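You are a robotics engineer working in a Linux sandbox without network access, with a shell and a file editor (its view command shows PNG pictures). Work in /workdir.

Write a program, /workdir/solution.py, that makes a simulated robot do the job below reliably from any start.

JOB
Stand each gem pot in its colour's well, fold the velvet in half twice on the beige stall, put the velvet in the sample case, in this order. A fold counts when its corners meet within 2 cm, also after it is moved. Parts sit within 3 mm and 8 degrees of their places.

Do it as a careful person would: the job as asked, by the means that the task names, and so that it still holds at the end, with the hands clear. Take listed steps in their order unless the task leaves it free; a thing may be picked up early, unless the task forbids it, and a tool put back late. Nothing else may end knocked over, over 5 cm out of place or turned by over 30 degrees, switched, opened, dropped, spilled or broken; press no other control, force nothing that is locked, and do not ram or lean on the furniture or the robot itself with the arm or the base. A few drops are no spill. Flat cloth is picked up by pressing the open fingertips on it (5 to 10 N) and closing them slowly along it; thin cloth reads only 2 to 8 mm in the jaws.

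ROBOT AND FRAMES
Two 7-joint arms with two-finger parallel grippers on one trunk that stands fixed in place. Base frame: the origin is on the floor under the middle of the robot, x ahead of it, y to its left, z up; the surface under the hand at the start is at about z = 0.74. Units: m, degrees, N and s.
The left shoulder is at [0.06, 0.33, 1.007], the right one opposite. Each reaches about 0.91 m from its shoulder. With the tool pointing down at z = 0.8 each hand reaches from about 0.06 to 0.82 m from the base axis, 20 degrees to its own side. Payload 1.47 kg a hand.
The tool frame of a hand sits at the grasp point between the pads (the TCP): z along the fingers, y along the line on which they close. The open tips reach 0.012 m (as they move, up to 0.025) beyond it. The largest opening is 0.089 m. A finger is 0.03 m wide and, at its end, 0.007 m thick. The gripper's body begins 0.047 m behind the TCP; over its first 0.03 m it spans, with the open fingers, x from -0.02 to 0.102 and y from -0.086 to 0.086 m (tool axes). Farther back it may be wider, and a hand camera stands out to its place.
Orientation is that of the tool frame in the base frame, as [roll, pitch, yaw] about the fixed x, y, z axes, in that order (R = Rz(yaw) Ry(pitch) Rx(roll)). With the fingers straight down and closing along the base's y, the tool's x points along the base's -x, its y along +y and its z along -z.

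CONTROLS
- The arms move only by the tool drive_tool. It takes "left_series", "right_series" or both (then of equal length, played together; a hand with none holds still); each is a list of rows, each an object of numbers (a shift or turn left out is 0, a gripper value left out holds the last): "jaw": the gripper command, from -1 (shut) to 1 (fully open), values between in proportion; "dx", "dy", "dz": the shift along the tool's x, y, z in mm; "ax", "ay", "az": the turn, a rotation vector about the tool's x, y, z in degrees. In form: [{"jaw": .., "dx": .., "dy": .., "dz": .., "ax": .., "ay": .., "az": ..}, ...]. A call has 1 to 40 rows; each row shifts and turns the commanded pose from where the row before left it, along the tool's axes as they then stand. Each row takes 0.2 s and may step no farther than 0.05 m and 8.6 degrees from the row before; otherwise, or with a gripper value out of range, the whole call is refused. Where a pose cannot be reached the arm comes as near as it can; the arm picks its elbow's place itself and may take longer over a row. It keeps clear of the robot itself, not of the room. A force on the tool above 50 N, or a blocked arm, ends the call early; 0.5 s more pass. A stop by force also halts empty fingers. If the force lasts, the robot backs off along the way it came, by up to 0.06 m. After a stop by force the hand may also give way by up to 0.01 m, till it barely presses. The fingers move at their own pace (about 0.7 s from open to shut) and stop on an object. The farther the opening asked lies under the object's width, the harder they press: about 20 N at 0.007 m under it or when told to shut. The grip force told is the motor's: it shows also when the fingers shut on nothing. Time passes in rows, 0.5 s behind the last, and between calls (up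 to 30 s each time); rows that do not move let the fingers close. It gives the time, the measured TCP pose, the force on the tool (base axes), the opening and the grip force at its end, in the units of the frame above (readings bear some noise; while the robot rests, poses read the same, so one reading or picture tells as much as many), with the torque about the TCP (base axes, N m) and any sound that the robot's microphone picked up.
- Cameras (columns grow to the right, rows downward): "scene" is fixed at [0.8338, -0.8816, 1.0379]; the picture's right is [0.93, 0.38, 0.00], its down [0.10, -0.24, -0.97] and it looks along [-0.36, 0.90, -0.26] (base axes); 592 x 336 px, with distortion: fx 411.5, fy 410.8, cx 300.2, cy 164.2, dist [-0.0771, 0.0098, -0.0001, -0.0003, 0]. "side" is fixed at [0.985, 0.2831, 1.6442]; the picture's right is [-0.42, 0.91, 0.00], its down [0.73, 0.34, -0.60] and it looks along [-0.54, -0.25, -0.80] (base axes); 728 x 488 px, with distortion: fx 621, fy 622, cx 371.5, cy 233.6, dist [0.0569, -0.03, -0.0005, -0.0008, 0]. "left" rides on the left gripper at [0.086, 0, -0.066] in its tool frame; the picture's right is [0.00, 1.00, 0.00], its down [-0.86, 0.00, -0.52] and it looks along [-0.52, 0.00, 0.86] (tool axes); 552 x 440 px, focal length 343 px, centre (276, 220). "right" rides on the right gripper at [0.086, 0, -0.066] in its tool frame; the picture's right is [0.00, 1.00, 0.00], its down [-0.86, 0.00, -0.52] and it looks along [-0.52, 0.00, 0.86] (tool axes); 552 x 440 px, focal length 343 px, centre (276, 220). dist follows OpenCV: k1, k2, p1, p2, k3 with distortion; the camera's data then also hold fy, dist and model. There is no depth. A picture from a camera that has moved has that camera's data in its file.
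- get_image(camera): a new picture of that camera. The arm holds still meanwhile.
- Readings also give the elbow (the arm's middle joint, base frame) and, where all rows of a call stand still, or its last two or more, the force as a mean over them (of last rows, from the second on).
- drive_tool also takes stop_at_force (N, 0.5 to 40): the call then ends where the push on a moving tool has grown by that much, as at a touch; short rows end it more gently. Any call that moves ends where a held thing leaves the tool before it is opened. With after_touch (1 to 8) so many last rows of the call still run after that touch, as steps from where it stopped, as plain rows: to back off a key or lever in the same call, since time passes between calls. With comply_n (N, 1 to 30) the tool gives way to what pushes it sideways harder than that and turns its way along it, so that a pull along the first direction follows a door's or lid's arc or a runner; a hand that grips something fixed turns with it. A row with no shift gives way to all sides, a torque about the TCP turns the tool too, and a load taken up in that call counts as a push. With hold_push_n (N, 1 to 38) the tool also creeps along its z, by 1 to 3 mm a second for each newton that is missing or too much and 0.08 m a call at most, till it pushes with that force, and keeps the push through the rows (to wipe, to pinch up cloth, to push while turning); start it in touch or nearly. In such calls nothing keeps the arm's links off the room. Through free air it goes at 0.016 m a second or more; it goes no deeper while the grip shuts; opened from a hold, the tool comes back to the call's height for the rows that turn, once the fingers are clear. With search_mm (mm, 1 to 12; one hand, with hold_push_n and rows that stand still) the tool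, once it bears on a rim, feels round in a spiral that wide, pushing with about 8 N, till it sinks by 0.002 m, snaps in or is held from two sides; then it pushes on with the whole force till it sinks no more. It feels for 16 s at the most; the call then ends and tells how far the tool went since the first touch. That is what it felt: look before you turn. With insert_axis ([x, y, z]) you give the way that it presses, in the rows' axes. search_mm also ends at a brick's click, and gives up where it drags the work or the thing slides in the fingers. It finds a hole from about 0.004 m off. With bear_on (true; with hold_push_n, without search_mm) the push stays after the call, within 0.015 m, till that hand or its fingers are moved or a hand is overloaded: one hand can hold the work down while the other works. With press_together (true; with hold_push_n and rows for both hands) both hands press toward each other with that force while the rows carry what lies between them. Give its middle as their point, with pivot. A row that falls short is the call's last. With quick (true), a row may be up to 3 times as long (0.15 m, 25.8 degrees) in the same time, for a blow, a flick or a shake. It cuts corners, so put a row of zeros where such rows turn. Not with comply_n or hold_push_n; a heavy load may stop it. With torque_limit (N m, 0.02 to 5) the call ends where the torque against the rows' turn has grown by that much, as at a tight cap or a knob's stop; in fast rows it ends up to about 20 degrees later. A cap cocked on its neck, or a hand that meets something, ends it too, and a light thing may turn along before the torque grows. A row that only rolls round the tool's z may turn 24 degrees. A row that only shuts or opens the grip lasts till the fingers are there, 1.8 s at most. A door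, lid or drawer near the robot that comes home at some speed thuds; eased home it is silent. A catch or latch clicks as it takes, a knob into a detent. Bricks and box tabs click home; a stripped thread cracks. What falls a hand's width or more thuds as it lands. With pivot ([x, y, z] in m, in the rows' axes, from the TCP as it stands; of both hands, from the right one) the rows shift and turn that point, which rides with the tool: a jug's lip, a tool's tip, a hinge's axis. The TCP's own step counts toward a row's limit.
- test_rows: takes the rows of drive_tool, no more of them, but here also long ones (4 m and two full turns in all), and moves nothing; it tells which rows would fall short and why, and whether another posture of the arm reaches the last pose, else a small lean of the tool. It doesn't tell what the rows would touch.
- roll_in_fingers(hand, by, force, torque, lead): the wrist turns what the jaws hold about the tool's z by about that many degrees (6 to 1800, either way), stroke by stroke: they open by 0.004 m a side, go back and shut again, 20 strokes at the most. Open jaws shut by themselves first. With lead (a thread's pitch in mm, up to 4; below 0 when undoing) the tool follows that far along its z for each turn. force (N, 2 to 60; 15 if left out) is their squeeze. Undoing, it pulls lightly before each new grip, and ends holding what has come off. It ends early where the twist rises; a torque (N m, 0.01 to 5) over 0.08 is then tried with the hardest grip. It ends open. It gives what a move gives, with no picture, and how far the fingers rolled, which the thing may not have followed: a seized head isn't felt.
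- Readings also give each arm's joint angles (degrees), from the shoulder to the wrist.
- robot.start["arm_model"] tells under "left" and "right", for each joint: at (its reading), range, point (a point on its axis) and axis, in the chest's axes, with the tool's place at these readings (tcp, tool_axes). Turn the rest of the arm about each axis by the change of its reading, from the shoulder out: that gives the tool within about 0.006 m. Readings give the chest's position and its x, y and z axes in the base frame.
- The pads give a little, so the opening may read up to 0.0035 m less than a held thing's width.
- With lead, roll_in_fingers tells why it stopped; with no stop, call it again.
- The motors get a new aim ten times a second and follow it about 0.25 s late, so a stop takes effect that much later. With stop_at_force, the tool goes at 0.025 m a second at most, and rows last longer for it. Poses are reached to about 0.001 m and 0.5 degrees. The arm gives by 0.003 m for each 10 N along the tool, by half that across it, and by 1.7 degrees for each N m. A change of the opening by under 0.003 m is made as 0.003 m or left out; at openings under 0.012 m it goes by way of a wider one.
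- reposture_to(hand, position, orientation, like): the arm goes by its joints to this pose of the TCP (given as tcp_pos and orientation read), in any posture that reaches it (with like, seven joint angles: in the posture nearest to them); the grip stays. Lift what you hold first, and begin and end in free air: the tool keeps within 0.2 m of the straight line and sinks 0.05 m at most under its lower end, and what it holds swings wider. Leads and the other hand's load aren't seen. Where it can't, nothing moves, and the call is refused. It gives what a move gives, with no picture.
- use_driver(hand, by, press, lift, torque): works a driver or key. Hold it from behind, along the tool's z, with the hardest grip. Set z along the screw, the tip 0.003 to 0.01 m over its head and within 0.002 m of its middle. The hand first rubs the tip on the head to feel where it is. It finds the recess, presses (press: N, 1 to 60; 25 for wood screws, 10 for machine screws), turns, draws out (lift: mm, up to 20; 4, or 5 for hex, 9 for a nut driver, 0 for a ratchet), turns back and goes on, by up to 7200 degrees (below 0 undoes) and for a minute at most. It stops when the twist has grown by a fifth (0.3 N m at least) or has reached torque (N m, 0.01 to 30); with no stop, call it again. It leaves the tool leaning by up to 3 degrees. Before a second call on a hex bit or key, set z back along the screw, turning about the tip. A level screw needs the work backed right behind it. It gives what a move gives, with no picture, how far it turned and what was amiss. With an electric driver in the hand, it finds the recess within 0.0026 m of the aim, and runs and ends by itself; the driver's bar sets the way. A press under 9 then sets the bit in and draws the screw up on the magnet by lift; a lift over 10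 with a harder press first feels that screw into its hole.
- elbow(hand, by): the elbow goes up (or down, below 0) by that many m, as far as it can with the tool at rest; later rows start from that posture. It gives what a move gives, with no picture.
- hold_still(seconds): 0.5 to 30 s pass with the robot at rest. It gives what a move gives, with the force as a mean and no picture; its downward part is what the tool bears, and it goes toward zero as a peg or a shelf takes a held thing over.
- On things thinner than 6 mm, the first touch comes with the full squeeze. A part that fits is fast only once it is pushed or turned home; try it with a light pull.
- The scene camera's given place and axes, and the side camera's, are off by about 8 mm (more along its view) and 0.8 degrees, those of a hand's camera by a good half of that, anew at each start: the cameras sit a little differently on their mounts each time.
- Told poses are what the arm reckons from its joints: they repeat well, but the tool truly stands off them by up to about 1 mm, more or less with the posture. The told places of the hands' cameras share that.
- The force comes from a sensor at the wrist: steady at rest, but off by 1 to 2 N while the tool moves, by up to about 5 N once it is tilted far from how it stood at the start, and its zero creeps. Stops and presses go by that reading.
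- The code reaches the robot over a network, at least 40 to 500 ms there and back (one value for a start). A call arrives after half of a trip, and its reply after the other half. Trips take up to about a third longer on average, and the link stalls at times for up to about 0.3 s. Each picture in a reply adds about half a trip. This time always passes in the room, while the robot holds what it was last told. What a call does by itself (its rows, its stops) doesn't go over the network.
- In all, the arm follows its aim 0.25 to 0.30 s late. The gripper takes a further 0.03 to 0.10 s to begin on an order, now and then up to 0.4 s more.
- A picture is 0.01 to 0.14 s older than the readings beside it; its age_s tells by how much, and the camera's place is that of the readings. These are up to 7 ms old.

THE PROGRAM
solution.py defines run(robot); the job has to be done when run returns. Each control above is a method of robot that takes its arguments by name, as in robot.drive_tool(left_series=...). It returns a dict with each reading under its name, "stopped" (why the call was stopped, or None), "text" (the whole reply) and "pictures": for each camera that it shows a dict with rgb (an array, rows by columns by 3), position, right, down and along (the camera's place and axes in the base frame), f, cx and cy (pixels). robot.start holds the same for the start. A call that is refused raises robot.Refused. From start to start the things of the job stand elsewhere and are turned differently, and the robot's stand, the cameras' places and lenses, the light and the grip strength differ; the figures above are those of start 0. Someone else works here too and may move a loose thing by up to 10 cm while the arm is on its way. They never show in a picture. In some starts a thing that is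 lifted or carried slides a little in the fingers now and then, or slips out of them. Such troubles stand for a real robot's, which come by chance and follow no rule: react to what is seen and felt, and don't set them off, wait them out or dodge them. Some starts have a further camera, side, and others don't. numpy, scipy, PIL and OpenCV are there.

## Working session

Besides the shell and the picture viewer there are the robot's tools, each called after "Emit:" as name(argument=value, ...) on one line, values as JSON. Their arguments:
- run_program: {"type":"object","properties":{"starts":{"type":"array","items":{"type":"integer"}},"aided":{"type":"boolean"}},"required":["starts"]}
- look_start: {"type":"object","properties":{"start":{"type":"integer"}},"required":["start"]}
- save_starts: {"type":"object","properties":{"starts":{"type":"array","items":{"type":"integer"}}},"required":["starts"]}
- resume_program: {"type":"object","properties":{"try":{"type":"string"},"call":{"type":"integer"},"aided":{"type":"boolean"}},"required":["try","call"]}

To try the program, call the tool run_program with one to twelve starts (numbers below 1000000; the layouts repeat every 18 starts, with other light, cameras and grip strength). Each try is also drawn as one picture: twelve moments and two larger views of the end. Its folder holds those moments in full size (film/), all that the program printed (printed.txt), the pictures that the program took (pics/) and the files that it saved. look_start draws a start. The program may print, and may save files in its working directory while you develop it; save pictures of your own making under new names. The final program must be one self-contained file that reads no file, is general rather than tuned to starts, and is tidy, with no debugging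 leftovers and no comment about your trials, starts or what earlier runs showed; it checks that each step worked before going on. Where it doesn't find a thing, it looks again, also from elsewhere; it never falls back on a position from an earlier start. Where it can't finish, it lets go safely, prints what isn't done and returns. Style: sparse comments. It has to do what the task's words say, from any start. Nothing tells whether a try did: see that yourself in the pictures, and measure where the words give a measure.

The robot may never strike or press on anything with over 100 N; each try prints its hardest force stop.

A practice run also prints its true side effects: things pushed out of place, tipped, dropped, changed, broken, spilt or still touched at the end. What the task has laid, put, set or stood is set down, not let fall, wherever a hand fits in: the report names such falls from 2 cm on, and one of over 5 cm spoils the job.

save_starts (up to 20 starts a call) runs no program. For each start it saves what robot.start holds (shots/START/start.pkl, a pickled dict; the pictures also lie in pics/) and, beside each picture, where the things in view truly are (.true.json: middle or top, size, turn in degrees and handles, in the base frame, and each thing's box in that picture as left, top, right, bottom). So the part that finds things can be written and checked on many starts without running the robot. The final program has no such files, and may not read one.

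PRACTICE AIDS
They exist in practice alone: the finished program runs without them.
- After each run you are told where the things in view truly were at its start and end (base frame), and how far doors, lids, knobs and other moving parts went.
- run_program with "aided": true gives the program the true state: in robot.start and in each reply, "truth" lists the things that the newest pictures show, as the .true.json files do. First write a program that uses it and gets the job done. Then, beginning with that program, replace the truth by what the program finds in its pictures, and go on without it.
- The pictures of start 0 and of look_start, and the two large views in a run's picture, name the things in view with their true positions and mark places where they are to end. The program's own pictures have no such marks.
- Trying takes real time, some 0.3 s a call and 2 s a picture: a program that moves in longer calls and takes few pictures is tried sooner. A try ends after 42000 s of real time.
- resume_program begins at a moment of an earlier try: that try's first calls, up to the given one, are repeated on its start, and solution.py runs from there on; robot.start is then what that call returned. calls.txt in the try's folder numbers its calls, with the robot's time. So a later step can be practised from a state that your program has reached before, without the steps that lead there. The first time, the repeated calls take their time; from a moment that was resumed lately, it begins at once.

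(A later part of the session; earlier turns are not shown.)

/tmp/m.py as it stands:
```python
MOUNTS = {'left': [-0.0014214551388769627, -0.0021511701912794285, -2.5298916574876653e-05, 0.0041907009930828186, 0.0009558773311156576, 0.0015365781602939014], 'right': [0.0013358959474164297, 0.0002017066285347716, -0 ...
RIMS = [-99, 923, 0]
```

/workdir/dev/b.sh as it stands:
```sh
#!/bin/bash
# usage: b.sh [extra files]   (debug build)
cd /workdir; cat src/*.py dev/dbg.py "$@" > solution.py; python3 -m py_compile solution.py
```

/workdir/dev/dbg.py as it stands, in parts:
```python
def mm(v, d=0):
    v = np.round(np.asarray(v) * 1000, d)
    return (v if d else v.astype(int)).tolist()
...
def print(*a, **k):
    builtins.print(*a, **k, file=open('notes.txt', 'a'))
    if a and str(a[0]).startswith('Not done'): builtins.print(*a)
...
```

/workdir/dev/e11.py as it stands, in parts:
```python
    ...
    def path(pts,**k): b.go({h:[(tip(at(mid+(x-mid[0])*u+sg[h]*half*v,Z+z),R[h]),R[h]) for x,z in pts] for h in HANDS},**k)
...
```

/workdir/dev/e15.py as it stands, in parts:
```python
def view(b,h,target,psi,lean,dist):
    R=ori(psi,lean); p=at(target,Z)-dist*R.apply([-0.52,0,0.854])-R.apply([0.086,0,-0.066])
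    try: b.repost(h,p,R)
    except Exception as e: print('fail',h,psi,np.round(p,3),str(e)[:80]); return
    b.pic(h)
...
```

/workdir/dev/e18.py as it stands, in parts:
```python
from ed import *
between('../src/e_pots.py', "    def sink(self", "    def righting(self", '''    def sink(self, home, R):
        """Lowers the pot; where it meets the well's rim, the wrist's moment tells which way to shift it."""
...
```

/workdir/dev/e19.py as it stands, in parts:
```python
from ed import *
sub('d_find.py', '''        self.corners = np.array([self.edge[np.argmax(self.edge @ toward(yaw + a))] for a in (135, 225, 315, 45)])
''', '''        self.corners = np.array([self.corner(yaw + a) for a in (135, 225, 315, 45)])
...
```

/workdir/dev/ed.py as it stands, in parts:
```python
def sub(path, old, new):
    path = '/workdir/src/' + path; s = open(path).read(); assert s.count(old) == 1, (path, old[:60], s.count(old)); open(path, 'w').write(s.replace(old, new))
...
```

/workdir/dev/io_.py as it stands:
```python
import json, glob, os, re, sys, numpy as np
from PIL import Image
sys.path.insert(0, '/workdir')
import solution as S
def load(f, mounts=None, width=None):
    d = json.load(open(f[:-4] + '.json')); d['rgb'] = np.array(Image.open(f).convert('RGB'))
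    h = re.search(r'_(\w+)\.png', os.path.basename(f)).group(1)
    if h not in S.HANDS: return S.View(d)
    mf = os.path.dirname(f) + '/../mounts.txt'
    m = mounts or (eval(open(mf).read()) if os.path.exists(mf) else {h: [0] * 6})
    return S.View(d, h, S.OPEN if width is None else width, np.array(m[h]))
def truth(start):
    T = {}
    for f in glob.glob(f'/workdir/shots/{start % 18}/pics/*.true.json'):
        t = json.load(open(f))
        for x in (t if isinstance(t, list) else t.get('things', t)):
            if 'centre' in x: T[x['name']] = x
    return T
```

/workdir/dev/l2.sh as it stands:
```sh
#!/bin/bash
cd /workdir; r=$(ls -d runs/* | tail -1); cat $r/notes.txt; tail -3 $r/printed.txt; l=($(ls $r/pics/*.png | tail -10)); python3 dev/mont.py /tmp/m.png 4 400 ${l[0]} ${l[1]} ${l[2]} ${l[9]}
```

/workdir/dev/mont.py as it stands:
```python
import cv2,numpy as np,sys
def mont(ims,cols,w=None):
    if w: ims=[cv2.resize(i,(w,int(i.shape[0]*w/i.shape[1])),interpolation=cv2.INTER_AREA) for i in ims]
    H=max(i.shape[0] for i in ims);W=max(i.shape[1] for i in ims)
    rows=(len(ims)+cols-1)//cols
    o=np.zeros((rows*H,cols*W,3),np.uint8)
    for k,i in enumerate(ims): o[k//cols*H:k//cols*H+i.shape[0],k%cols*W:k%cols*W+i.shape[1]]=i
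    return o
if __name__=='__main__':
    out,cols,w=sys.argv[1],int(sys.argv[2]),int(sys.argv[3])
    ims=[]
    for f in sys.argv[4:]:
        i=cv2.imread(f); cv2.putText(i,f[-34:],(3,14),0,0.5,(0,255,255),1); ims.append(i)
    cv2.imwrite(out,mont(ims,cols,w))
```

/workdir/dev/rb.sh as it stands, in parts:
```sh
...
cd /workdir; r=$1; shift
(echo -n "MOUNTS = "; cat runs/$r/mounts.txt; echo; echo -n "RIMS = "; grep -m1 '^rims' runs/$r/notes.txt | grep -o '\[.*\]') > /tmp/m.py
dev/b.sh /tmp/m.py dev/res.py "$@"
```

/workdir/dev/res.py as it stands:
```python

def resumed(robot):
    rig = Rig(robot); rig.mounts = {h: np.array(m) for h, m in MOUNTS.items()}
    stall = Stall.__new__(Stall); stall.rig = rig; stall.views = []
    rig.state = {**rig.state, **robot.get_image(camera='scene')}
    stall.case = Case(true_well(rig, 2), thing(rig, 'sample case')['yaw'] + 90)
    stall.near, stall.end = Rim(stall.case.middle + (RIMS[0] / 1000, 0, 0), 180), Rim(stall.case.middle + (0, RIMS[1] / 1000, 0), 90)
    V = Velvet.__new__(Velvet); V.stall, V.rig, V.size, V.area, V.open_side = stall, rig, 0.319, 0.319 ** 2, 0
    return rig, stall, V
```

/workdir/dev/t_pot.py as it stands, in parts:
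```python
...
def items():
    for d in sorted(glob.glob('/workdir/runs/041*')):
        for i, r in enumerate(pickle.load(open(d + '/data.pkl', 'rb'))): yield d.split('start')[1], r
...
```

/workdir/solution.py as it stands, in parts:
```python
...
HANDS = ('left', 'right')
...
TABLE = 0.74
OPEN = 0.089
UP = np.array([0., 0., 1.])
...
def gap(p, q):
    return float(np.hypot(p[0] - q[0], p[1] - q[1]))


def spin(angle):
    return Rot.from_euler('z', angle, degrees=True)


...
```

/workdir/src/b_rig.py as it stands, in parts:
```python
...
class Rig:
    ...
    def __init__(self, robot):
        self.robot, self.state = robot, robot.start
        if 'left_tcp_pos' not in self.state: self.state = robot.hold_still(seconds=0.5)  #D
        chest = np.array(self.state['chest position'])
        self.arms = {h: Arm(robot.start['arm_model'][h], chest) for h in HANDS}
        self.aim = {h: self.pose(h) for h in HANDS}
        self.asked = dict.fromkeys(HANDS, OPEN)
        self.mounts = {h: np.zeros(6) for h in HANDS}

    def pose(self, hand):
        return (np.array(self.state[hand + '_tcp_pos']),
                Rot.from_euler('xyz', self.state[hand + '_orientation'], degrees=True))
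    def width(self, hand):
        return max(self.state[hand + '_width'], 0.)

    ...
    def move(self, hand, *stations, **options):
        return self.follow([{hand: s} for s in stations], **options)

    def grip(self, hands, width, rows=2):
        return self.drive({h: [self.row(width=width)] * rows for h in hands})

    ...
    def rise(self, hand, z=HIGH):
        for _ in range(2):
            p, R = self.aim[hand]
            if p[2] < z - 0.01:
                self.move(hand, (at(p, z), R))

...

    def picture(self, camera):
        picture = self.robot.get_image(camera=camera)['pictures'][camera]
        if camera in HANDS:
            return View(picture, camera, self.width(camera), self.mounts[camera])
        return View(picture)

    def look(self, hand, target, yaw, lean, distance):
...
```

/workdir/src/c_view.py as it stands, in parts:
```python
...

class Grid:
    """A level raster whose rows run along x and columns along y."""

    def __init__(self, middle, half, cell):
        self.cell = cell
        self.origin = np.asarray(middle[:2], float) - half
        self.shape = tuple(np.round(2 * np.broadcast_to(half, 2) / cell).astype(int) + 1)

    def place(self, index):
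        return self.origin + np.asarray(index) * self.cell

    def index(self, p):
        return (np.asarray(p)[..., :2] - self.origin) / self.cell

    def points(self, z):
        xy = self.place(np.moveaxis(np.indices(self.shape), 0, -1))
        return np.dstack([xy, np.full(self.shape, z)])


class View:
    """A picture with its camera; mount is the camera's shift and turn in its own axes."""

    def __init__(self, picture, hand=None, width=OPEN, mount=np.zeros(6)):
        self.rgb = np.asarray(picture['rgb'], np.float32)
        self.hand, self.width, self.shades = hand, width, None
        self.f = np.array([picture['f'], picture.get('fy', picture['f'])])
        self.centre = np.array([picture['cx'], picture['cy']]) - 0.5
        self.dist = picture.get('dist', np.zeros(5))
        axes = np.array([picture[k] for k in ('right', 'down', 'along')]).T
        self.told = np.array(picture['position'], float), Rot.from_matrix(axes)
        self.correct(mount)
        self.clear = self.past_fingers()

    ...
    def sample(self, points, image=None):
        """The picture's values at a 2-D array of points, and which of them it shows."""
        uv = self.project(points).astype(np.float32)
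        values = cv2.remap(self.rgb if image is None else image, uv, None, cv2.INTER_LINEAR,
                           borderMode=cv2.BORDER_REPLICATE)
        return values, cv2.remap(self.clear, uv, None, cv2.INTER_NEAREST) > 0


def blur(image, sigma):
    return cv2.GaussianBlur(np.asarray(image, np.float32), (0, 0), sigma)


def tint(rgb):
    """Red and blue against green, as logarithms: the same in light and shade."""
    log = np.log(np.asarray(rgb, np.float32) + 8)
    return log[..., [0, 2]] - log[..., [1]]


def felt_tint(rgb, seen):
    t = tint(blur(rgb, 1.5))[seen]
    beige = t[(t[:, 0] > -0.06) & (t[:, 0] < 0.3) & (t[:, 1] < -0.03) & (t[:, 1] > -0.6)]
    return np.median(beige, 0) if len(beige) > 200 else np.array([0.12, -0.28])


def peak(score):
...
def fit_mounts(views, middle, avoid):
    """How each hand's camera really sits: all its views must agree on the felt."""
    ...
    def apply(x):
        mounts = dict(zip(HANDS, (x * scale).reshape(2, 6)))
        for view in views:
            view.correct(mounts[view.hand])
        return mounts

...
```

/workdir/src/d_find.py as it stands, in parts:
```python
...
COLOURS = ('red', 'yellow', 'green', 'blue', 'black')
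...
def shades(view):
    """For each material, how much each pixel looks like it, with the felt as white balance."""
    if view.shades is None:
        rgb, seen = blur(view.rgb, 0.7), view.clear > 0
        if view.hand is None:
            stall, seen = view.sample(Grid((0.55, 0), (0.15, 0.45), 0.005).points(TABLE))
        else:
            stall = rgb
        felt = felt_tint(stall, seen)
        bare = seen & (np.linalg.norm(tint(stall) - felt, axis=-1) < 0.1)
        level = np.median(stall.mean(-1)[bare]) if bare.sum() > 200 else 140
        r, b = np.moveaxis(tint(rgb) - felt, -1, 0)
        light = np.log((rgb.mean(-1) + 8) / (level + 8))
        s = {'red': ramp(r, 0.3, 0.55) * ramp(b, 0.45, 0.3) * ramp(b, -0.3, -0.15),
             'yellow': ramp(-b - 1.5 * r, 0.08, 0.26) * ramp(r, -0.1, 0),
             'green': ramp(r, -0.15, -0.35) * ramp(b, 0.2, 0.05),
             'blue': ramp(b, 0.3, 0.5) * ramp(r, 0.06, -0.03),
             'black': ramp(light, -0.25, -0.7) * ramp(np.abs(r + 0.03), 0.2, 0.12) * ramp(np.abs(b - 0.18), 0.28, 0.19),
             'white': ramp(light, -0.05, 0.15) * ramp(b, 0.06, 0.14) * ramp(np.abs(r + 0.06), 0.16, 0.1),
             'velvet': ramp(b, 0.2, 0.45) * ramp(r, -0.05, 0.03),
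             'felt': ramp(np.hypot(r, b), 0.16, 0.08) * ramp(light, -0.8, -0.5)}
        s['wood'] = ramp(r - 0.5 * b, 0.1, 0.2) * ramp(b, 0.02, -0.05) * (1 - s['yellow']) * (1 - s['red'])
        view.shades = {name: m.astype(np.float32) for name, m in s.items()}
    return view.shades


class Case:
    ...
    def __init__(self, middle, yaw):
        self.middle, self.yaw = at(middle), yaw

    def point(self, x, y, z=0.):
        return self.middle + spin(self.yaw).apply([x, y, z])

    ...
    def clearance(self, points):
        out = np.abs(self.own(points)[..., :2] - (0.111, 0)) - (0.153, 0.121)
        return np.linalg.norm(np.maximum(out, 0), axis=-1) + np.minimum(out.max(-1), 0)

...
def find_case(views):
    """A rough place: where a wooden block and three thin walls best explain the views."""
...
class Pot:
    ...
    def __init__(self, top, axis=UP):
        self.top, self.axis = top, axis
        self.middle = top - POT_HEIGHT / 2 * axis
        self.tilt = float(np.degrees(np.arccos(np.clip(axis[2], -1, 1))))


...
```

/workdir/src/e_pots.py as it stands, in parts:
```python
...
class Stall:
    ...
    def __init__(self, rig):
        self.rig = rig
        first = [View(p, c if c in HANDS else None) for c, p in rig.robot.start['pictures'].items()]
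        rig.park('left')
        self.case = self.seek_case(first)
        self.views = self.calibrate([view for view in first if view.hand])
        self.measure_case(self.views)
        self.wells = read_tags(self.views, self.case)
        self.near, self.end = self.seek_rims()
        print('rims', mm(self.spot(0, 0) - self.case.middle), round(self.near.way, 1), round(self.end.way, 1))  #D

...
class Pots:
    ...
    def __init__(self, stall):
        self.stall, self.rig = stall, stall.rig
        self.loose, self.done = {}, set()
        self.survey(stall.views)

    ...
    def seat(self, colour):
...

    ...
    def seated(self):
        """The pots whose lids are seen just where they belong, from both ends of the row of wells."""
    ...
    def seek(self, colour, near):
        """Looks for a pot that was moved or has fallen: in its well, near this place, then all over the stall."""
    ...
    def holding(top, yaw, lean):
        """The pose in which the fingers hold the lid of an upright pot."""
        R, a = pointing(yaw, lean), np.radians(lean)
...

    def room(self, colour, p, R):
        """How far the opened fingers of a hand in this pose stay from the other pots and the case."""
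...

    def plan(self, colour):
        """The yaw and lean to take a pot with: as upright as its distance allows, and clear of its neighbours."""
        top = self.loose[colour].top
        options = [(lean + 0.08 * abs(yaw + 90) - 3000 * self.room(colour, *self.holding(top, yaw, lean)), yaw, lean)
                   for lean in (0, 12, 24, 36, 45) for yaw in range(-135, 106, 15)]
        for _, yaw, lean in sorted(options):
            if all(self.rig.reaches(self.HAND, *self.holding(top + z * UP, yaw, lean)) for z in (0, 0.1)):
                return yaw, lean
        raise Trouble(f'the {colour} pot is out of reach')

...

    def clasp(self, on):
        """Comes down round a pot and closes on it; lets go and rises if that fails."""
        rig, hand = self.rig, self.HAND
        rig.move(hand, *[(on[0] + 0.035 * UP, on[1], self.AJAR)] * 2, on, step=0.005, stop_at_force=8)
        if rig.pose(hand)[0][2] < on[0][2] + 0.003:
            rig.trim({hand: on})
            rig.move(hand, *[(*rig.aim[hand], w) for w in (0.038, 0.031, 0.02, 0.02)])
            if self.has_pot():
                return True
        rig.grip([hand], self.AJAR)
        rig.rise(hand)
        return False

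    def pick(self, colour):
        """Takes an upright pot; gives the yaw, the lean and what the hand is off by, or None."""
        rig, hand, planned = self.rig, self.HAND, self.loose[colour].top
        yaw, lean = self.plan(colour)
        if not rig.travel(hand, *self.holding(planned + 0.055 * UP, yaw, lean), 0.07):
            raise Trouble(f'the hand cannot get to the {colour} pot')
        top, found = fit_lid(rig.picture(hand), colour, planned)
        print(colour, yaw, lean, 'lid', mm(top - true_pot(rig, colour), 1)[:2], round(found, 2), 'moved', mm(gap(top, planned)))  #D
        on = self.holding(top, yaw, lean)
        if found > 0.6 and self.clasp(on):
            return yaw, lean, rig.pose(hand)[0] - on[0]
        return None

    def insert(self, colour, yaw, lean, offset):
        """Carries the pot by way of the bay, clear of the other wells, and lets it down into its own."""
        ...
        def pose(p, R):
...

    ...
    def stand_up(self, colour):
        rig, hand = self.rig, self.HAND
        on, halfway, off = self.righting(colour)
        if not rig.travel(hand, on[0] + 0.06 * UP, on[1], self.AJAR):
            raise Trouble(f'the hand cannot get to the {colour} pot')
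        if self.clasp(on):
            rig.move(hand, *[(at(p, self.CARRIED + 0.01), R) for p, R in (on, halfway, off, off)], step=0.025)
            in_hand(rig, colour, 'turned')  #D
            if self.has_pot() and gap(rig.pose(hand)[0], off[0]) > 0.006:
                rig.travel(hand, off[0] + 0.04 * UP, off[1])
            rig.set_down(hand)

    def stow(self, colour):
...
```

```bash
cd /workdir; cat > dev/t_tint.py <<'E'
import sys; sys.path.insert(0,'dev')
from io_ import *
import glob, pickle
rows=[]
for d in sorted(glob.glob('shots/*')):
    s=int(d.split('/')[1]); T=truth(s); c=np.array(T['sample case']['centre'])
    for cam in ('scene','side','left','right'):
        f=f'{d}/pics/000_{cam}.png'
        if not os.path.exists(f): continue
        v=load(f)
        P=S.Grid((c[0]+0.03,c[1]+0.2),(0.15,0.05),0.004).points(.74)
        rgb,seen=v.sample(P)
        if seen.sum()<50: continue
        true=np.median(S.tint(rgb)[seen],0)
        if v.hand: est=S.felt_tint(S.blur(v.rgb,.7),v.clear>0)
        else: est=S.felt_tint(*v.sample(S.Grid((0.55, 0), (0.15, 0.45), 0.005).points(.74)))
        rows.append((s,cam,*true,*est,np.median(rgb.mean(-1)[seen])))
pickle.dump(rows,open('/tmp/tints.pkl','wb'))
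for cam in ('scene','side','left','right'):
    A=np.array([r[2:] for r in rows if r[1]==cam])
    print(cam,len(A),'r',np.percentile(A[:,0],[0,5,50,95,100]).round(2),'b',np.percentile(A[:,1],[0,5,50,95,100]).round(2),'lev',np.percentile(A[:,4],[0,5,50,95,100]).round())
for r in rows:
    if np.hypot(r[2]-r[4],r[3]-r[5])>0.05 or r[2]<-0.05 or r[2]>0.26 or r[3]>-0.06 or r[3]<-0.5: print(r[:2],np.round(r[2:],2))
E
python3 dev/t_tint.py
```

```text
scene 118 r [0.   0.03 0.09 0.19 0.39] b [-0.49 -0.24 -0.16 -0.09 -0.06] lev [ 90. 108. 147. 188. 229.]
side 118 r [0.01 0.05 0.1  0.15 0.19] b [-0.31 -0.26 -0.21 -0.15 -0.1 ] lev [ 77. 110. 136. 165. 196.]
left 117 r [-0.03  0.03  0.09  0.14  0.18] b [-0.27 -0.26 -0.2  -0.14 -0.12] lev [ 99. 110. 134. 168. 192.]
right 118 r [-0.11  0.05  0.1   0.15  0.2 ] b [-0.33 -0.29 -0.22 -0.16 -0.1 ] lev [ 94. 106. 127. 159. 221.]
(13, 'left') [ 5.0000e-02 -1.5000e-01  0.0000e+00 -1.0000e-01  1.2206e+02]
(14, 'scene') [  0.3   -0.33   0.14  -0.19 103.97]
(2018, 'right') [-1.1000e-01 -1.0000e-01  7.0000e-02 -2.3000e-01  1.3396e+02]
(3, 'left') [ 1.0000e-01 -2.6000e-01  7.0000e-02 -1.9000e-01  1.3452e+02]
(5, 'scene') [ 2.1000e-01 -2.4000e-01  1.0000e-01 -1.4000e-01  1.0607e+02]
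(5001, 'scene') [ 1.0000e-01 -1.8000e-01  8.0000e-02 -1.4000e-01  1.3716e+02]
(5001, 'side') [ 7.000e-02 -2.300e-01  5.000e-02 -1.800e-01  1.139e+02]
(5005, 'scene') [ 6.0000e-02 -6.0000e-02  6.0000e-02 -7.0000e-02  1.8715e+02]
(5009, 'scene') [ 5.0000e-02 -1.2000e-01  2.0000e-02 -8.0000e-02  1.1867e+02]
(5009, 'side') [ 9.000e-02 -2.000e-01  7.000e-02 -1.500e-01  9.949e+01]
(5009, 'left') [ 1.000e-01 -1.800e-01  7.000e-02 -1.300e-01  1.149e+02]
(5011, 'scene') [ 0.39 -0.49  0.15 -0.18 89.69]
(5014, 'left') [ 1.5000e-01 -2.3000e-01  1.2000e-01 -1.9000e-01  1.2483e+02]
(5019, 'left') [ 1.3000e-01 -2.2000e-01  1.1000e-01 -1.8000e-01  1.3179e+02]
(5021, 'left') [ 1.4000e-01 -2.5000e-01  1.1000e-01 -2.0000e-01  1.4483e+02]
(5025, 'left') [ 1.1000e-01 -2.0000e-01  8.0000e-02 -1.5000e-01  1.4486e+02]
(5026, 'left') [ 9.0000e-02 -1.9000e-01  6.0000e-02 -1.5000e-01  1.2676e+02]
(5027, 'left') [ 7.0000e-02 -1.8000e-01  5.0000e-02 -1.2000e-01  1.3294e+02]
(5033, 'left') [ 1.0000e-01 -1.9000e-01  7.0000e-02 -1.5000e-01  1.2837e+02]
(5037, 'left') [ 1.4000e-01 -2.3000e-01  1.1000e-01 -1.8000e-01  1.3448e+02]
(5043, 'left') [ 1.2000e-01 -2.0000e-01  1.0000e-01 -1.6000e-01  1.7404e+02]
(5060, 'left') [ 1.1000e-01 -1.9000e-01  8.0000e-02 -1.4000e-01  1.0617e+02]
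(5061, 'left') [ 1.3000e-01 -2.0000e-01  1.0000e-01 -1.5000e-01  1.8457e+02]
(5066, 'scene') [ 2.2e-01 -3.3e-01  3.0e-02 -1.3e-01  9.6e+01]
(5071, 'left') [ 1.4000e-01 -2.6000e-01  1.0000e-01 -2.0000e-01  1.1228e+02]
(5073, 'side') [ 0.09 -0.18  0.08 -0.12 76.71]
(5082, 'scene') [ 2.2000e-01 -3.0000e-01  3.0000e-02 -1.0000e-01  1.0686e+02]
(5082, 'left') [ 1.0000e-02 -1.4000e-01 -1.0000e-02 -9.0000e-02  1.4465e+02]
(5083, 'scene') [ 1.5000e-01 -2.4000e-01  1.0000e-01 -1.3000e-01  1.2756e+02]
(5090, 'left') [ 9.000e-02 -2.200e-01  6.000e-02 -1.800e-01  9.895e+01]
(5094, 'left') [ 1.1000e-01 -2.5000e-01  6.0000e-02 -1.5000e-01  1.2037e+02]
(6, 'scene') [ 2.2000e-01 -3.4000e-01  7.0000e-02 -2.1000e-01  1.2065e+02]
(9, 'left') [ 3.0000e-02 -1.6000e-01 -1.0000e-02 -1.1000e-01  1.1945e+02]
```

```bash
cd /workdir; cat > dev/t_tint.py <<'E'
import sys; sys.path.insert(0,'dev')
from io_ import *
import glob, pickle
np.set_printoptions(suppress=True)
R=pickle.load(open('/tmp/tints.pkl','rb'))
for cam in ('left','right'): print(np.sort([r[2] for r in R if r[1]==cam])[[0,1,2,3,-3,-2,-1]].round(2))
def wb(v):
    rgb,seen=v.sample(S.Grid((0.55, 0), (0.15, 0.45), 0.005).points(.74), S.blur(v.rgb,1.5))
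    t=S.tint(rgb)[seen]-(0.1,-0.2)
    counts=np.histogram2d(*t.T,35,[(-.35,.35)]*2)[0]
    return S.peak(S.blur(counts,1.5))[0]*.02-.34, counts.sum()
E={}; VV={}
for r in R:
    s,cam=r[:2]; v=load(f'shots/{s}/pics/000_{cam}.png'); base=v.rgb.copy()
    e0,n=wb(v); worst=0
    c=np.array(truth(s)['velvet']['centre']); rgb,seen=v.sample(S.Grid(c,0.1,0.005).points(.74))
    if seen.sum()>50: VV.setdefault(cam,[]).append(np.percentile(S.tint(rgb)[seen],10,axis=0)-e0-(0.1,-0.2))
    for g in ((.22,0),(-.22,0),(0,.22),(0,-.22),(.2,-.2),(-.2,.2),(-.2,-.2),(.2,.2)):
        v.rgb=np.clip(base*np.exp([g[0],0,g[1]]),0,255).astype(np.float32)
        worst=max(worst,np.linalg.norm(wb(v)[0]-e0-g))
    E.setdefault(cam,[]).append((np.linalg.norm(e0+(0.1,-0.2)-r[2:4]),worst,n))
for cam,e in E.items(): print(cam,np.percentile(e,[0,50,95,100],axis=0).round(2).T.tolist(), np.percentile(VV[cam],[0,5,50],axis=0).round(2).T.tolist())
E
python3 dev/t_tint.py
```

```text
[-0.03 -0.01  0.01  0.01  0.15  0.15  0.18]
[-0.11  0.02  0.03  0.05  0.17  0.17  0.2 ]
scene [[0.0, 0.01, 0.27, 0.39], [0.01, 0.02, 0.29, 0.42], [6104.0, 7981.5, 10456.35, 10747.0]] [[-0.05, -0.02, 0.02], [-0.02, 0.17, 0.34]]
side [[0.0, 0.02, 0.03, 0.16], [0.02, 0.02, 0.02, 0.54], [5448.0, 7595.5, 8600.05, 9048.0]] [[-0.01, 0.03, 0.17], [0.02, 0.45, 0.63]]
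left [[0.0, 0.02, 0.05, 0.1], [0.01, 0.02, 0.03, 0.13], [1038.0, 4167.0, 5789.2, 6929.0]] [[0.11, 0.14, 0.22], [0.53, 0.58, 0.73]]
right [[0.0, 0.02, 0.04, 0.05], [0.02, 0.02, 0.02, 0.31], [3493.0, 6001.5, 6809.3, 7408.0]] [[0.05, 0.06, 0.1], [0.46, 0.48, 0.53]]
```

```bash
cd /workdir; cat > dev/t_ext.py <<'E'
import sys; sys.path.insert(0,'dev')
from io_ import *
import glob, pickle, cv2
np.set_printoptions(suppress=True)
R=pickle.load(open('/tmp/tints.pkl','rb')); out=[]
for r in R:
    s,cam=r[:2]
    if cam not in S.HANDS: continue
    v=load(f'shots/{s}/pics/000_{cam}.png'); sh=S.shades(v)
    vel=cv2.erode((sh['velvet']>.9).astype(np.uint8),np.ones((9,9)))>0
    felt=cv2.erode((sh['felt']>.5).astype(np.uint8),np.ones((9,9)))>0
    g=v.rgb.mean(-1)
    noise=np.std((v.rgb-S.blur(v.rgb,2))[vel]) if vel.sum()>300 else np.nan
    gm=lambda im: np.percentile(np.hypot(cv2.Sobel(im,-1,1,0),cv2.Sobel(im,-1,0,1)),99.7)
    out.append((s,cam,r[6],noise,gm(S.blur(g,.5))/gm(S.blur(g,2.5)),(v.rgb.max(-1)>250).mean(),r[2],r[3]))
A=np.array([o[2:] for o in out])
for k,n in enumerate(('level','noise','sharp','sat','r','b')):
    i=[j for j in np.argsort(A[:,k]) if np.isfinite(A[j,k])]
    print(n,round(np.nanmedian(A[:,k]),2),[(out[j][0],out[j][1][0],round(float(A[j,k]),2)) for j in i[:4]+i[-4:]])
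E
python3 dev/t_ext.py
```

```text
level 132.21 [(5077, 'r', 93.53), (5047, 'r', 94.19), (5090, 'l', 98.95), (5098, 'l', 99.58), (5061, 'l', 184.57), (5097, 'l', 189.88), (5076, 'l', 191.77), (5061, 'r', 220.84)]
noise 1.47 [(11, 'r', 0.85), (5048, 'l', 0.85), (5089, 'l', 0.87), (5003, 'l', 0.87), (5061, 'r', 2.5), (5004, 'l', 2.5), (1, 'r', 2.51), (5089, 'r', 2.53)]
sharp 2.72 [(5066, 'l', 1.97), (4, 'l', 2.03), (5071, 'l', 2.05), (5054, 'l', 2.07), (6, 'r', 3.6), (5030, 'r', 3.63), (5045, 'r', 3.65), (1, 'r', 3.83)]
sat 0.0 [(0, 'r', 0.0), (10, 'r', 0.0), (14, 'r', 0.0), (4, 'r', 0.0), (5037, 'r', 0.03), (5089, 'r', 0.05), (5076, 'l', 0.05), (5061, 'r', 0.28)]
r 0.1 [(2018, 'r', -0.11), (5086, 'l', -0.03), (5001, 'l', -0.01), (5007, 'l', 0.01), (5087, 'r', 0.17), (5054, 'r', 0.17), (1, 'l', 0.18), (5052, 'r', 0.2)]
b -0.21 [(5052, 'r', -0.33), (5040, 'r', -0.32), (5054, 'r', -0.3), (6, 'r', -0.3), (5007, 'l', -0.13), (5050, 'l', -0.13), (5086, 'l', -0.12), (2018, 'r', -0.1)]
```

```bash
cd /workdir; python3 dev/mont.py /tmp/m.png 4 480 shots/{5061,5077,5052,5089}/pics/000_right.png shots/{5061,5076,5086,5066}/pics/000_left.png
```

```text
(no output)
```

View /tmp/m.png

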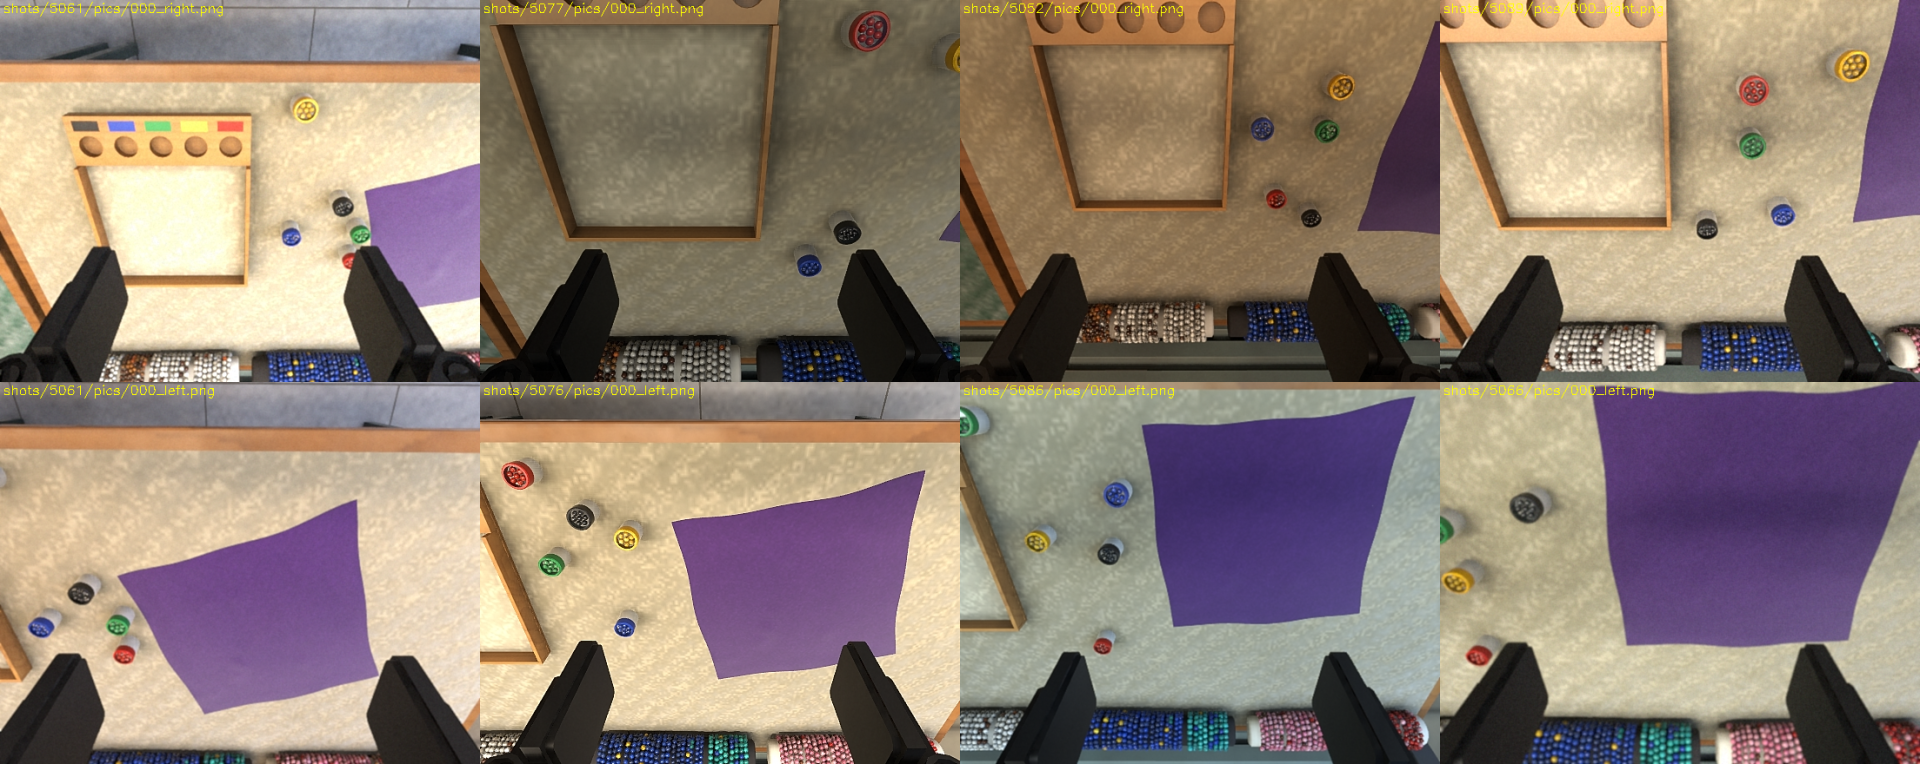

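```bash
cd /workdir/dev; cat > e21.py <<'E'
from ed import *
sub('c_view.py', '''    def __init__(self, picture, hand=None, width=OPEN, mount=np.zeros(6)):
        self.rgb = np.asarray(picture['rgb'], np.float32)
''', '''    def __init__(self, picture, gains=1., hand=None, width=OPEN, mount=np.zeros(6)):
        self.rgb = np.asarray(picture['rgb'] * gains, np.float32)
''')
sub('c_view.py', '''def felt_tint(rgb, seen):''', '''def stall_colours(view):
    return view.sample(Grid((0.55, 0), (0.15, 0.45), 0.005).points(TABLE), blur(view.rgb, 1))


def white_balance(view):
    """The gains that give the commonest colour on the stall the felt's usual tint."""
    rgb, seen = stall_colours(view)
    counts = np.histogram2d(*(tint(rgb)[seen] - FELT_TINT).T, np.arange(-0.35, 0.34, 0.02))[0]
    red, blue = peak(blur(counts, 1.5))[0] * 0.02 - 0.34
    return np.exp([-red, 0, -blue]) if counts.sum() > 200 else np.ones(3)


def felt_tint(rgb, seen):''')
sub('c_view.py', "else np.array([0.12, -0.28])", "else FELT_TINT")
sub('c_view.py', '''cameras

class Grid''', '''cameras

FELT_TINT = np.array([0.1, -0.2])


class Grid''')
sub('d_find.py', '''        rgb, seen = blur(view.rgb, 0.7), view.clear > 0
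        if view.hand is None:
            stall, seen = view.sample(Grid((0.55, 0), (0.15, 0.45), 0.005).points(TABLE))
        else:
            stall = rgb
''', '''        rgb = blur(view.rgb, 0.7)
        stall, seen = (rgb, view.clear > 0) if view.hand else stall_colours(view)
''')
sub('b_rig.py', '''        self.mounts = {h: np.zeros(6) for h in HANDS}
''', '''        self.mounts = {h: np.zeros(6) for h in HANDS}
        self.gains = {camera: white_balance(View(picture, hand=camera if camera in HANDS else None))
                      for camera, picture in robot.start['pictures'].items()}
''')
sub('b_rig.py', '''    def picture(self, camera):
        picture = self.robot.get_image(camera=camera)['pictures'][camera]
        if camera in HANDS:
            return View(picture, camera, self.width(camera), self.mounts[camera])
        return View(picture)
''', '''    def view(self, camera, picture):
        if camera in HANDS:
            return View(picture, self.gains[camera], camera, self.width(camera), self.mounts[camera])
        return View(picture, self.gains[camera])

    def picture(self, camera):
        return self.view(camera, self.robot.get_image(camera=camera)['pictures'][camera])
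''')
sub('e_pots.py', "first = [View(p, c if c in HANDS else None) for c, p in rig.robot.start['pictures'].items()]",
    "first = [rig.view(*shot) for shot in rig.robot.start['pictures'].items()]")
sub('e_pots.py', "self.loose, self.done = {}, set()", "self.loose, self.done, self.missed = {}, set(), []")
sub('e_pots.py', '''    def plan(self, colour):''', '''    def misses(self, p, R):
        """How often a grip like this one has failed."""
        return sum(np.linalg.norm(p - q) < 0.008 and (R.inv() * S).magnitude() < 0.2 for q, S in self.missed)

    def plan(self, colour):''')
sub('e_pots.py', '''        options = [(lean + 0.08 * abs(yaw + 90) - 3000 * self.room(colour, *self.holding(top, yaw, lean)), yaw, lean)
                   for lean in (0, 12, 24, 36, 45) for yaw in range(-135, 106, 15)]
''', '''        grips = {(yaw, lean): self.holding(top, yaw, lean) for lean in (0, 12, 24, 36, 45) for yaw in range(-135, 106, 15)}
        options = [(lean + 0.08 * abs(yaw + 90) - 3000 * self.room(colour, *on) + 20 * self.misses(*on), yaw, lean)
                   for (yaw, lean), on in grips.items()]
''')
sub('e_pots.py', '''    def clasp(self, on):
        """Comes down round a pot and closes on it; lets go and rises if that fails."""
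        rig, hand = self.rig, self.HAND
        rig.move(hand, *[(on[0] + 0.035 * UP, on[1], self.AJAR)] * 2, on, step=0.005, stop_at_force=8)
''', '''    def clasp(self, colour, on):
        """Comes down round a pot and closes on it; lets go and rises if that fails."""
        rig, hand = self.rig, self.HAND
        ajar = self.AJAR - 0.006 * (self.room(colour, *on) < 0.004)
        rig.move(hand, *[(on[0] + 0.035 * UP, on[1], ajar)] * 2, on, step=0.005, stop_at_force=8)
        print('   clasp', mm(ajar), mm(rig.pose(hand)[0] - on[0], 1), rig.load(hand).round(2).tolist()) if ajar < self.AJAR or rig.state['stopped'] else 0  #D
''')
sub('e_pots.py', '''        rig.grip([hand], self.AJAR)
        rig.rise(hand)
        return False
''', '''        self.missed.append(on)
        rig.grip([hand], ajar)
        rig.rise(hand)
        return False
''')
sub('e_pots.py', "and self.clasp(on):", "and self.clasp(colour, on):")
sub('e_pots.py', "if self.clasp(on):", "if self.clasp(colour, on):")
E
python3 e21.py; cd ..; dev/b.sh
cat > dev/io_.py <<'E'
import json, glob, os, re, sys, numpy as np
from PIL import Image
sys.path.insert(0, '/workdir')
import solution as S
def raw(f):
    d = json.load(open(f[:-4] + '.json')); d['rgb'] = np.array(Image.open(f).convert('RGB')); return d
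def load(f, mounts=None, width=None):
    d = raw(f)
    h = re.search(r'_(\w+)\.png', os.path.basename(f)).group(1)
    g = S.white_balance(S.View(raw(os.path.dirname(f) + f'/000_{h}.png'), hand=h if h in S.HANDS else None))
    if h not in S.HANDS: v = S.View(d, g); v.gains = g; return v
    mf = os.path.dirname(f) + '/../mounts.txt'
    m = mounts or (eval(open(mf).read()) if os.path.exists(mf) else {h: [0] * 6})
    v = S.View(d, g, h, S.OPEN if width is None else width, np.array(m[h])); v.gains = g; return v
def truth(start):
    T = {}
    for f in glob.glob(f'/workdir/shots/{start if os.path.exists(f"/workdir/shots/{start}") else start % 18}/pics/*.true.json'):
        t = json.load(open(f))
        for x in (t if isinstance(t, list) else t.get('things', t)):
            if 'centre' in x: T[x['name']] = x
    return T
E
cat > dev/t_first.py <<'E'
import sys; sys.path.insert(0,'dev')
from io_ import *
from multiprocessing import Pool
def one(s):
    T=truth(s); c=T['sample case']; W=np.array(c['centre'])+S.spin(c['yaw']+90).apply([-.1113,0,0])
    V=[load(f) for f in glob.glob(f'shots/{s}/pics/000_*.png') if re.search(r'000_[a-z]+\.png',f)]
    o=[]
    for VV in (V,[v for v in V if v.hand or v.rgb.shape[1]<700]):
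        sc,k=S.find_case(VV); o+=[sc,S.gap(k.middle,W),k.yaw-c['yaw']-90]
    return s,*o
with Pool(4) as p: A=np.array(p.map(one,[int(d.split('/')[1]) for d in glob.glob('shots/*')]))
np.set_printoptions(suppress=True)
print(np.percentile(A[:,1:],[0,5,50,95,100],axis=0).round(3)); print(A[np.argsort(A[:,4])[:5]].round(3))
E
python3 dev/t_first.py
cat > dev/t_cal2.py <<'E'
import sys; sys.path.insert(0,'dev')
from io_ import *
d=sys.argv[1]; s=int(d.split('start')[1])
F=[f for f in sorted(glob.glob(d+'/pics/*.png')) if re.search('(left|right).png',f)][:9]
V=[load(f,{h:[0]*6 for h in S.HANDS}) for f in F]
sc,case=S.find_case(V)
m,sup=S.fit_mounts(V,case.point(.2,.3),lambda p:case.clearance(p)<.03)
print(sc,case.middle,sup,{h:x.round(4) for h,x in m.items()}, [v.gains for v in V[:2]])
open('/tmp/m.py','w').write('MOUNTS = '+repr({h:x.tolist() for h,x in m.items()})+'\nGAINS = '+repr({v.hand:v.gains.tolist() for v in V[:2]})+'\nRIMS = [-85, 930]\n')
E
python3 dev/t_cal2.py keep/068_start2018; python3 dev/t_cal2.py keep/068_start2015; grep -h '^rims' runs/067*/notes.txt
```

```text
[[  0.066   0.001  -4.      0.045   0.    -12.   ]
 [  0.225   0.001   0.      0.209   0.003  -4.   ]
 [  0.519   0.006   0.      0.542   0.009   0.   ]
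 [  0.747   0.026   0.      0.791   0.057   0.   ]
 [  0.805   0.768   4.      0.825   0.095   4.   ]]
[[5001.       0.066    0.768    0.       0.045    0.088    0.   ]
 [5017.       0.2      0.021    4.       0.092    0.044  -12.   ]
 [5044.       0.313    0.001    0.       0.137    0.013    4.   ]
 [5036.       0.309    0.009    0.       0.142    0.095    4.   ]
 [5016.       0.29     0.007    0.       0.159    0.064    0.   ]]
0.6212376952171326 [ 0.38478806 -0.299292    0.        ] {'left': 6, 'right': 10} {'left': array([ 0.0011,  0.0005, -0.0033,  0.0028,  0.0002, -0.0035]), 'right': array([ 0.0004, -0.0012, -0.0056, -0.0019,  0.0018, -0.0005])} [array([1.02644428, 1.        , 1.00476399]), array([1.24037692, 1.        , 0.88605771])]
0.7101423144340515 [ 0.43598978 -0.25329498  0.        ] {'left': 6, 'right': 9} {'left': array([-0.0017,  0.003 ,  0.0124, -0.001 ,  0.0028,  0.0005]), 'right': array([-0.0019,  0.0025,  0.0009,  0.0085, -0.0053,  0.001 ])} [array([1.01146845, 1.        , 1.01822918]), array([1.00788193, 1.        , 1.0032336 ])]
rims [-98, 921, 0] 179.6 90.0
rims [-99, 922, 0] 179.5 90.2
rims [-98, 923, 0] 179.6 90.0
rims [-99, 921, 0] 179.6 90.0
rims [-99, 924, 0] 179.3 90.3
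rims [-101, 922, 0] 179.8 90.4
rims [-100, 923, 0] 179.3 90.1
rims [-100, 923, 0] 179.7 90.2
```

```bash
cd /workdir; sed -i 's/RIMS = .*/RIMS = [-99, 922]/' /tmp/m.py; cp /tmp/m.py dev/m2015.py
cat > dev/r12.py <<'E'
def run(robot):
    rig, stall, V = resumed(robot)
    rig.gains = {h: np.array(g) for h, g in GAINS.items()}
    stall.wells = dict(zip(COLOURS, (4, 3, 2, 1, 0)))
    P = Pots(stall); P.done = {'red', 'green'}
    P.seek('yellow', P.seat('yellow'))
    P.stow('yellow')
    print(P.seated())
E
dev/b.sh dev/m2015.py dev/res.py dev/r12.py
```

```text
(no output)
```

Emit:
resume_program(try="068_start2015", call=90, aided=true)

```text
start 2015: the program crashed; ended at 250 s after 53 calls; force stops 1, the hardest at 50 N; side effects: none; picture: runs/074_start2015/film.png
truly, at the start (base frame, m): red gem pot middle [0.493, -0.046, 0.757], turned 62.0 degrees; yellow gem pot middle [0.39, -0.025, 0.757], turned 92.0 degrees; green gem pot middle [0.594, -0.034, 0.757], turned -29.0 degrees; blue gem pot middle [0.445, 0.013, 0.757], turned -120.0 degrees; black gem pot middle [0.614, 0.036, 0.757], turned 121.0 degrees; velvet middle [0.574, 0.282, 0.74], its own corners [[0.436, 0.473, 0.741], [0.387, 0.154, 0.741], [0.705, 0.099, 0.742], [0.754, 0.418, 0.741]], 100% lying open; beige stall top [0.685, 0.06, 0.74], turned -90.0 degrees; sample case top [0.58, -0.255, 0.746], turned -90.0 degrees; sample case middle [0.548, -0.255, 0.755], turned -90.0 degrees; bracelet roll middle [0.97, -0.33, 0.776], turned -89.0 degrees
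truly, at the end (base frame, m): red gem pot middle [0.435, -0.161, 0.763], turned 62.0 degrees; yellow gem pot middle [0.435, -0.208, 0.767], turned 106.0 degrees; green gem pot middle [0.435, -0.256, 0.763], turned -29.0 degrees; blue gem pot middle [0.445, 0.013, 0.757], turned -120.0 degrees; black gem pot middle [0.614, 0.036, 0.757], turned 121.0 degrees; velvet middle [0.574, 0.282, 0.74], its own corners [[0.436, 0.473, 0.741], [0.387, 0.154, 0.741], [0.705, 0.099, 0.742], [0.754, 0.418, 0.741]], 100% lying open; beige stall top [0.685, 0.06, 0.74], turned -90.0 degrees; sample case top [0.577, -0.255, 0.746], turned -90.0 degrees; sample case middle [0.545, -0.255, 0.755], turned -90.0 degrees
Traceback (most recent call last):
  File "solution.py", line 1581, in run
    P.stow('yellow')
    ~~~~~~^^^^^^^^^^
  File "solution.py", line 1139, in stow
    self.stand_up(colour)
    ~~~~~~~~~~~~~^^^^^^^^
  File "solution.py", line 1127, in stand_up
    if self.clasp(colour, on):
       ~~~~~~~~~~^^^^^^^^^^^^
  File "solution.py", line 1013, in clasp
    rig.move(hand, *[(on[0] + 0.035 * UP, on[1], ajar)] * 2, on, step=0.005, stop_at_force=8)
    ~~~~~~~~^^^^^^^^^^^^^^^^^^^^^^^^^^^^^^^^^^^^^^^^^^^^^^^^^^^^^^^^^^^^^^^^^^^^^^^^^^^^^^^^^
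  File "solution.py", line 195, in move
    return self.follow([{hand: s} for s in stations], **options)
           ~~~~~~~~~~~^^^^^^^^^^^^^^^^^^^^^^^^^^^^^^^^^^^^^^^^^^
  File "solution.py", line 190, in follow
    if self.drive({h: r[k:k + 40] for h, r in rows.items()}, **options):
       ~~~~~~~~~~^^^^^^^^^^^^^^^^^^^^^^^^^^^^^^^^^^^^^^^^^^^^^^^^^^^^^^
  File "solution.py", line 174, in drive
    raise Trouble('a hand ran into something')
<run_path>.Trouble: a hand ran into something
```

```bash
cd /workdir; cat runs/074_start2015/notes.txt; cat runs/074_start2015/log.txt; ls runs/074_start2015/film
```

```text
   red 1.0 0.7   yellow 7.0 0.38   green 0.6 0.89   blue 6.3 0.0   black 4.4 0.0
   cand [445, -206, 762] 0.71 tilt 60 share 0.63
  fit yellow [434, -208, 765] tilt 60 to 7 share 0 | err [-1, 0, -2] [-1, 0, -2] true tilt 58 yaw 106.0
  righting 60 -> 0 -90 -3 [-0.  0. -1.]
   clasp 40 [0.5, 0.0, 9.6] [[-0.6, 0.0, 0.9], [-0.03, -0.04, 0.02]]
   red 0.9 0.7   yellow 7.0 0.39   green 0.8 0.83   blue 6.3 0.0   black 4.4 0.0
   cand [445, -207, 762] 0.72 tilt 52 share 0.71
  fit yellow [435, -208, 766] tilt 52 to 8 share 0 | err [0, 0, -1] [0, 0, -1] true tilt 58 yaw 106.0
  righting 52 -> 0 -90 -3 [ 0.  0. -1.]
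   clasp 40 [0.7, 0.5, 7.7] [[-1.0, -0.3, 1.8], [0.03, -0.04, 0.03]]
   red 1.1 0.71   yellow 6.9 0.39   green 0.9 0.85   blue 6.4 0.0   black 4.5 0.0
   cand [446, -207, 762] 0.69 tilt 60 share 0.61
  fit yellow [434, -208, 765] tilt 60 to 6 share 0 | err [-1, 0, -2] [-1, 0, -2] true tilt 58 yaw 106.0
  righting 60 -> 0 -90 -3 [ 0.  0. -1.]
169.8 right 2 [434, -195, 914] [0.3, -0.0, 0.3] 89 {}
188.8 right 2 [437, -208, 846] [-0.2, -0.2, 0.3] 45 {}
192.5 right 15 [438, -207, 796] [0.5, 0.0, 9.6] 40 {'stop_at_force': 8}
193.6 right 2 [438, -207, 796] [0.1, 0.1, 0.0] 40 {}
194.6 right 2 [437, -207, 869] [-0.8, 0.5, -0.6] 40 {}
198.6 right 2 [434, -195, 914] [-0.2, 0.4, 0.5] 89 {}
217.7 right 2 [438, -207, 848] [-0.3, 0.3, -0.1] 45 {}
221.3 right 14 [439, -207, 796] [0.7, 0.5, 7.7] 40 {'stop_at_force': 8}
222.4 right 2 [439, -207, 796] [0.1, 0.0, 0.1] 40 {}
223.4 right 2 [438, -207, 870] [-0.4, -0.5, -0.1] 40 {}
227.3 right 2 [434, -195, 913] [0.5, 0.5, 0.0] 89 {}
246.1 right 2 [438, -208, 846] [-0.1, -0.4, -0.0] 46 {}
249.5 right 15 [438, -207, 796] [0.1, 0.1, 9.7] 40 {'stop_at_force': 8}
00_0s.png
01_22s.png
02_41s.png
03_59s.png
04_80s.png
05_93s.png
06_121s.png
07_134s.png
08_160s.png
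09_188s.png
10_211s.png
11_250s.png
```

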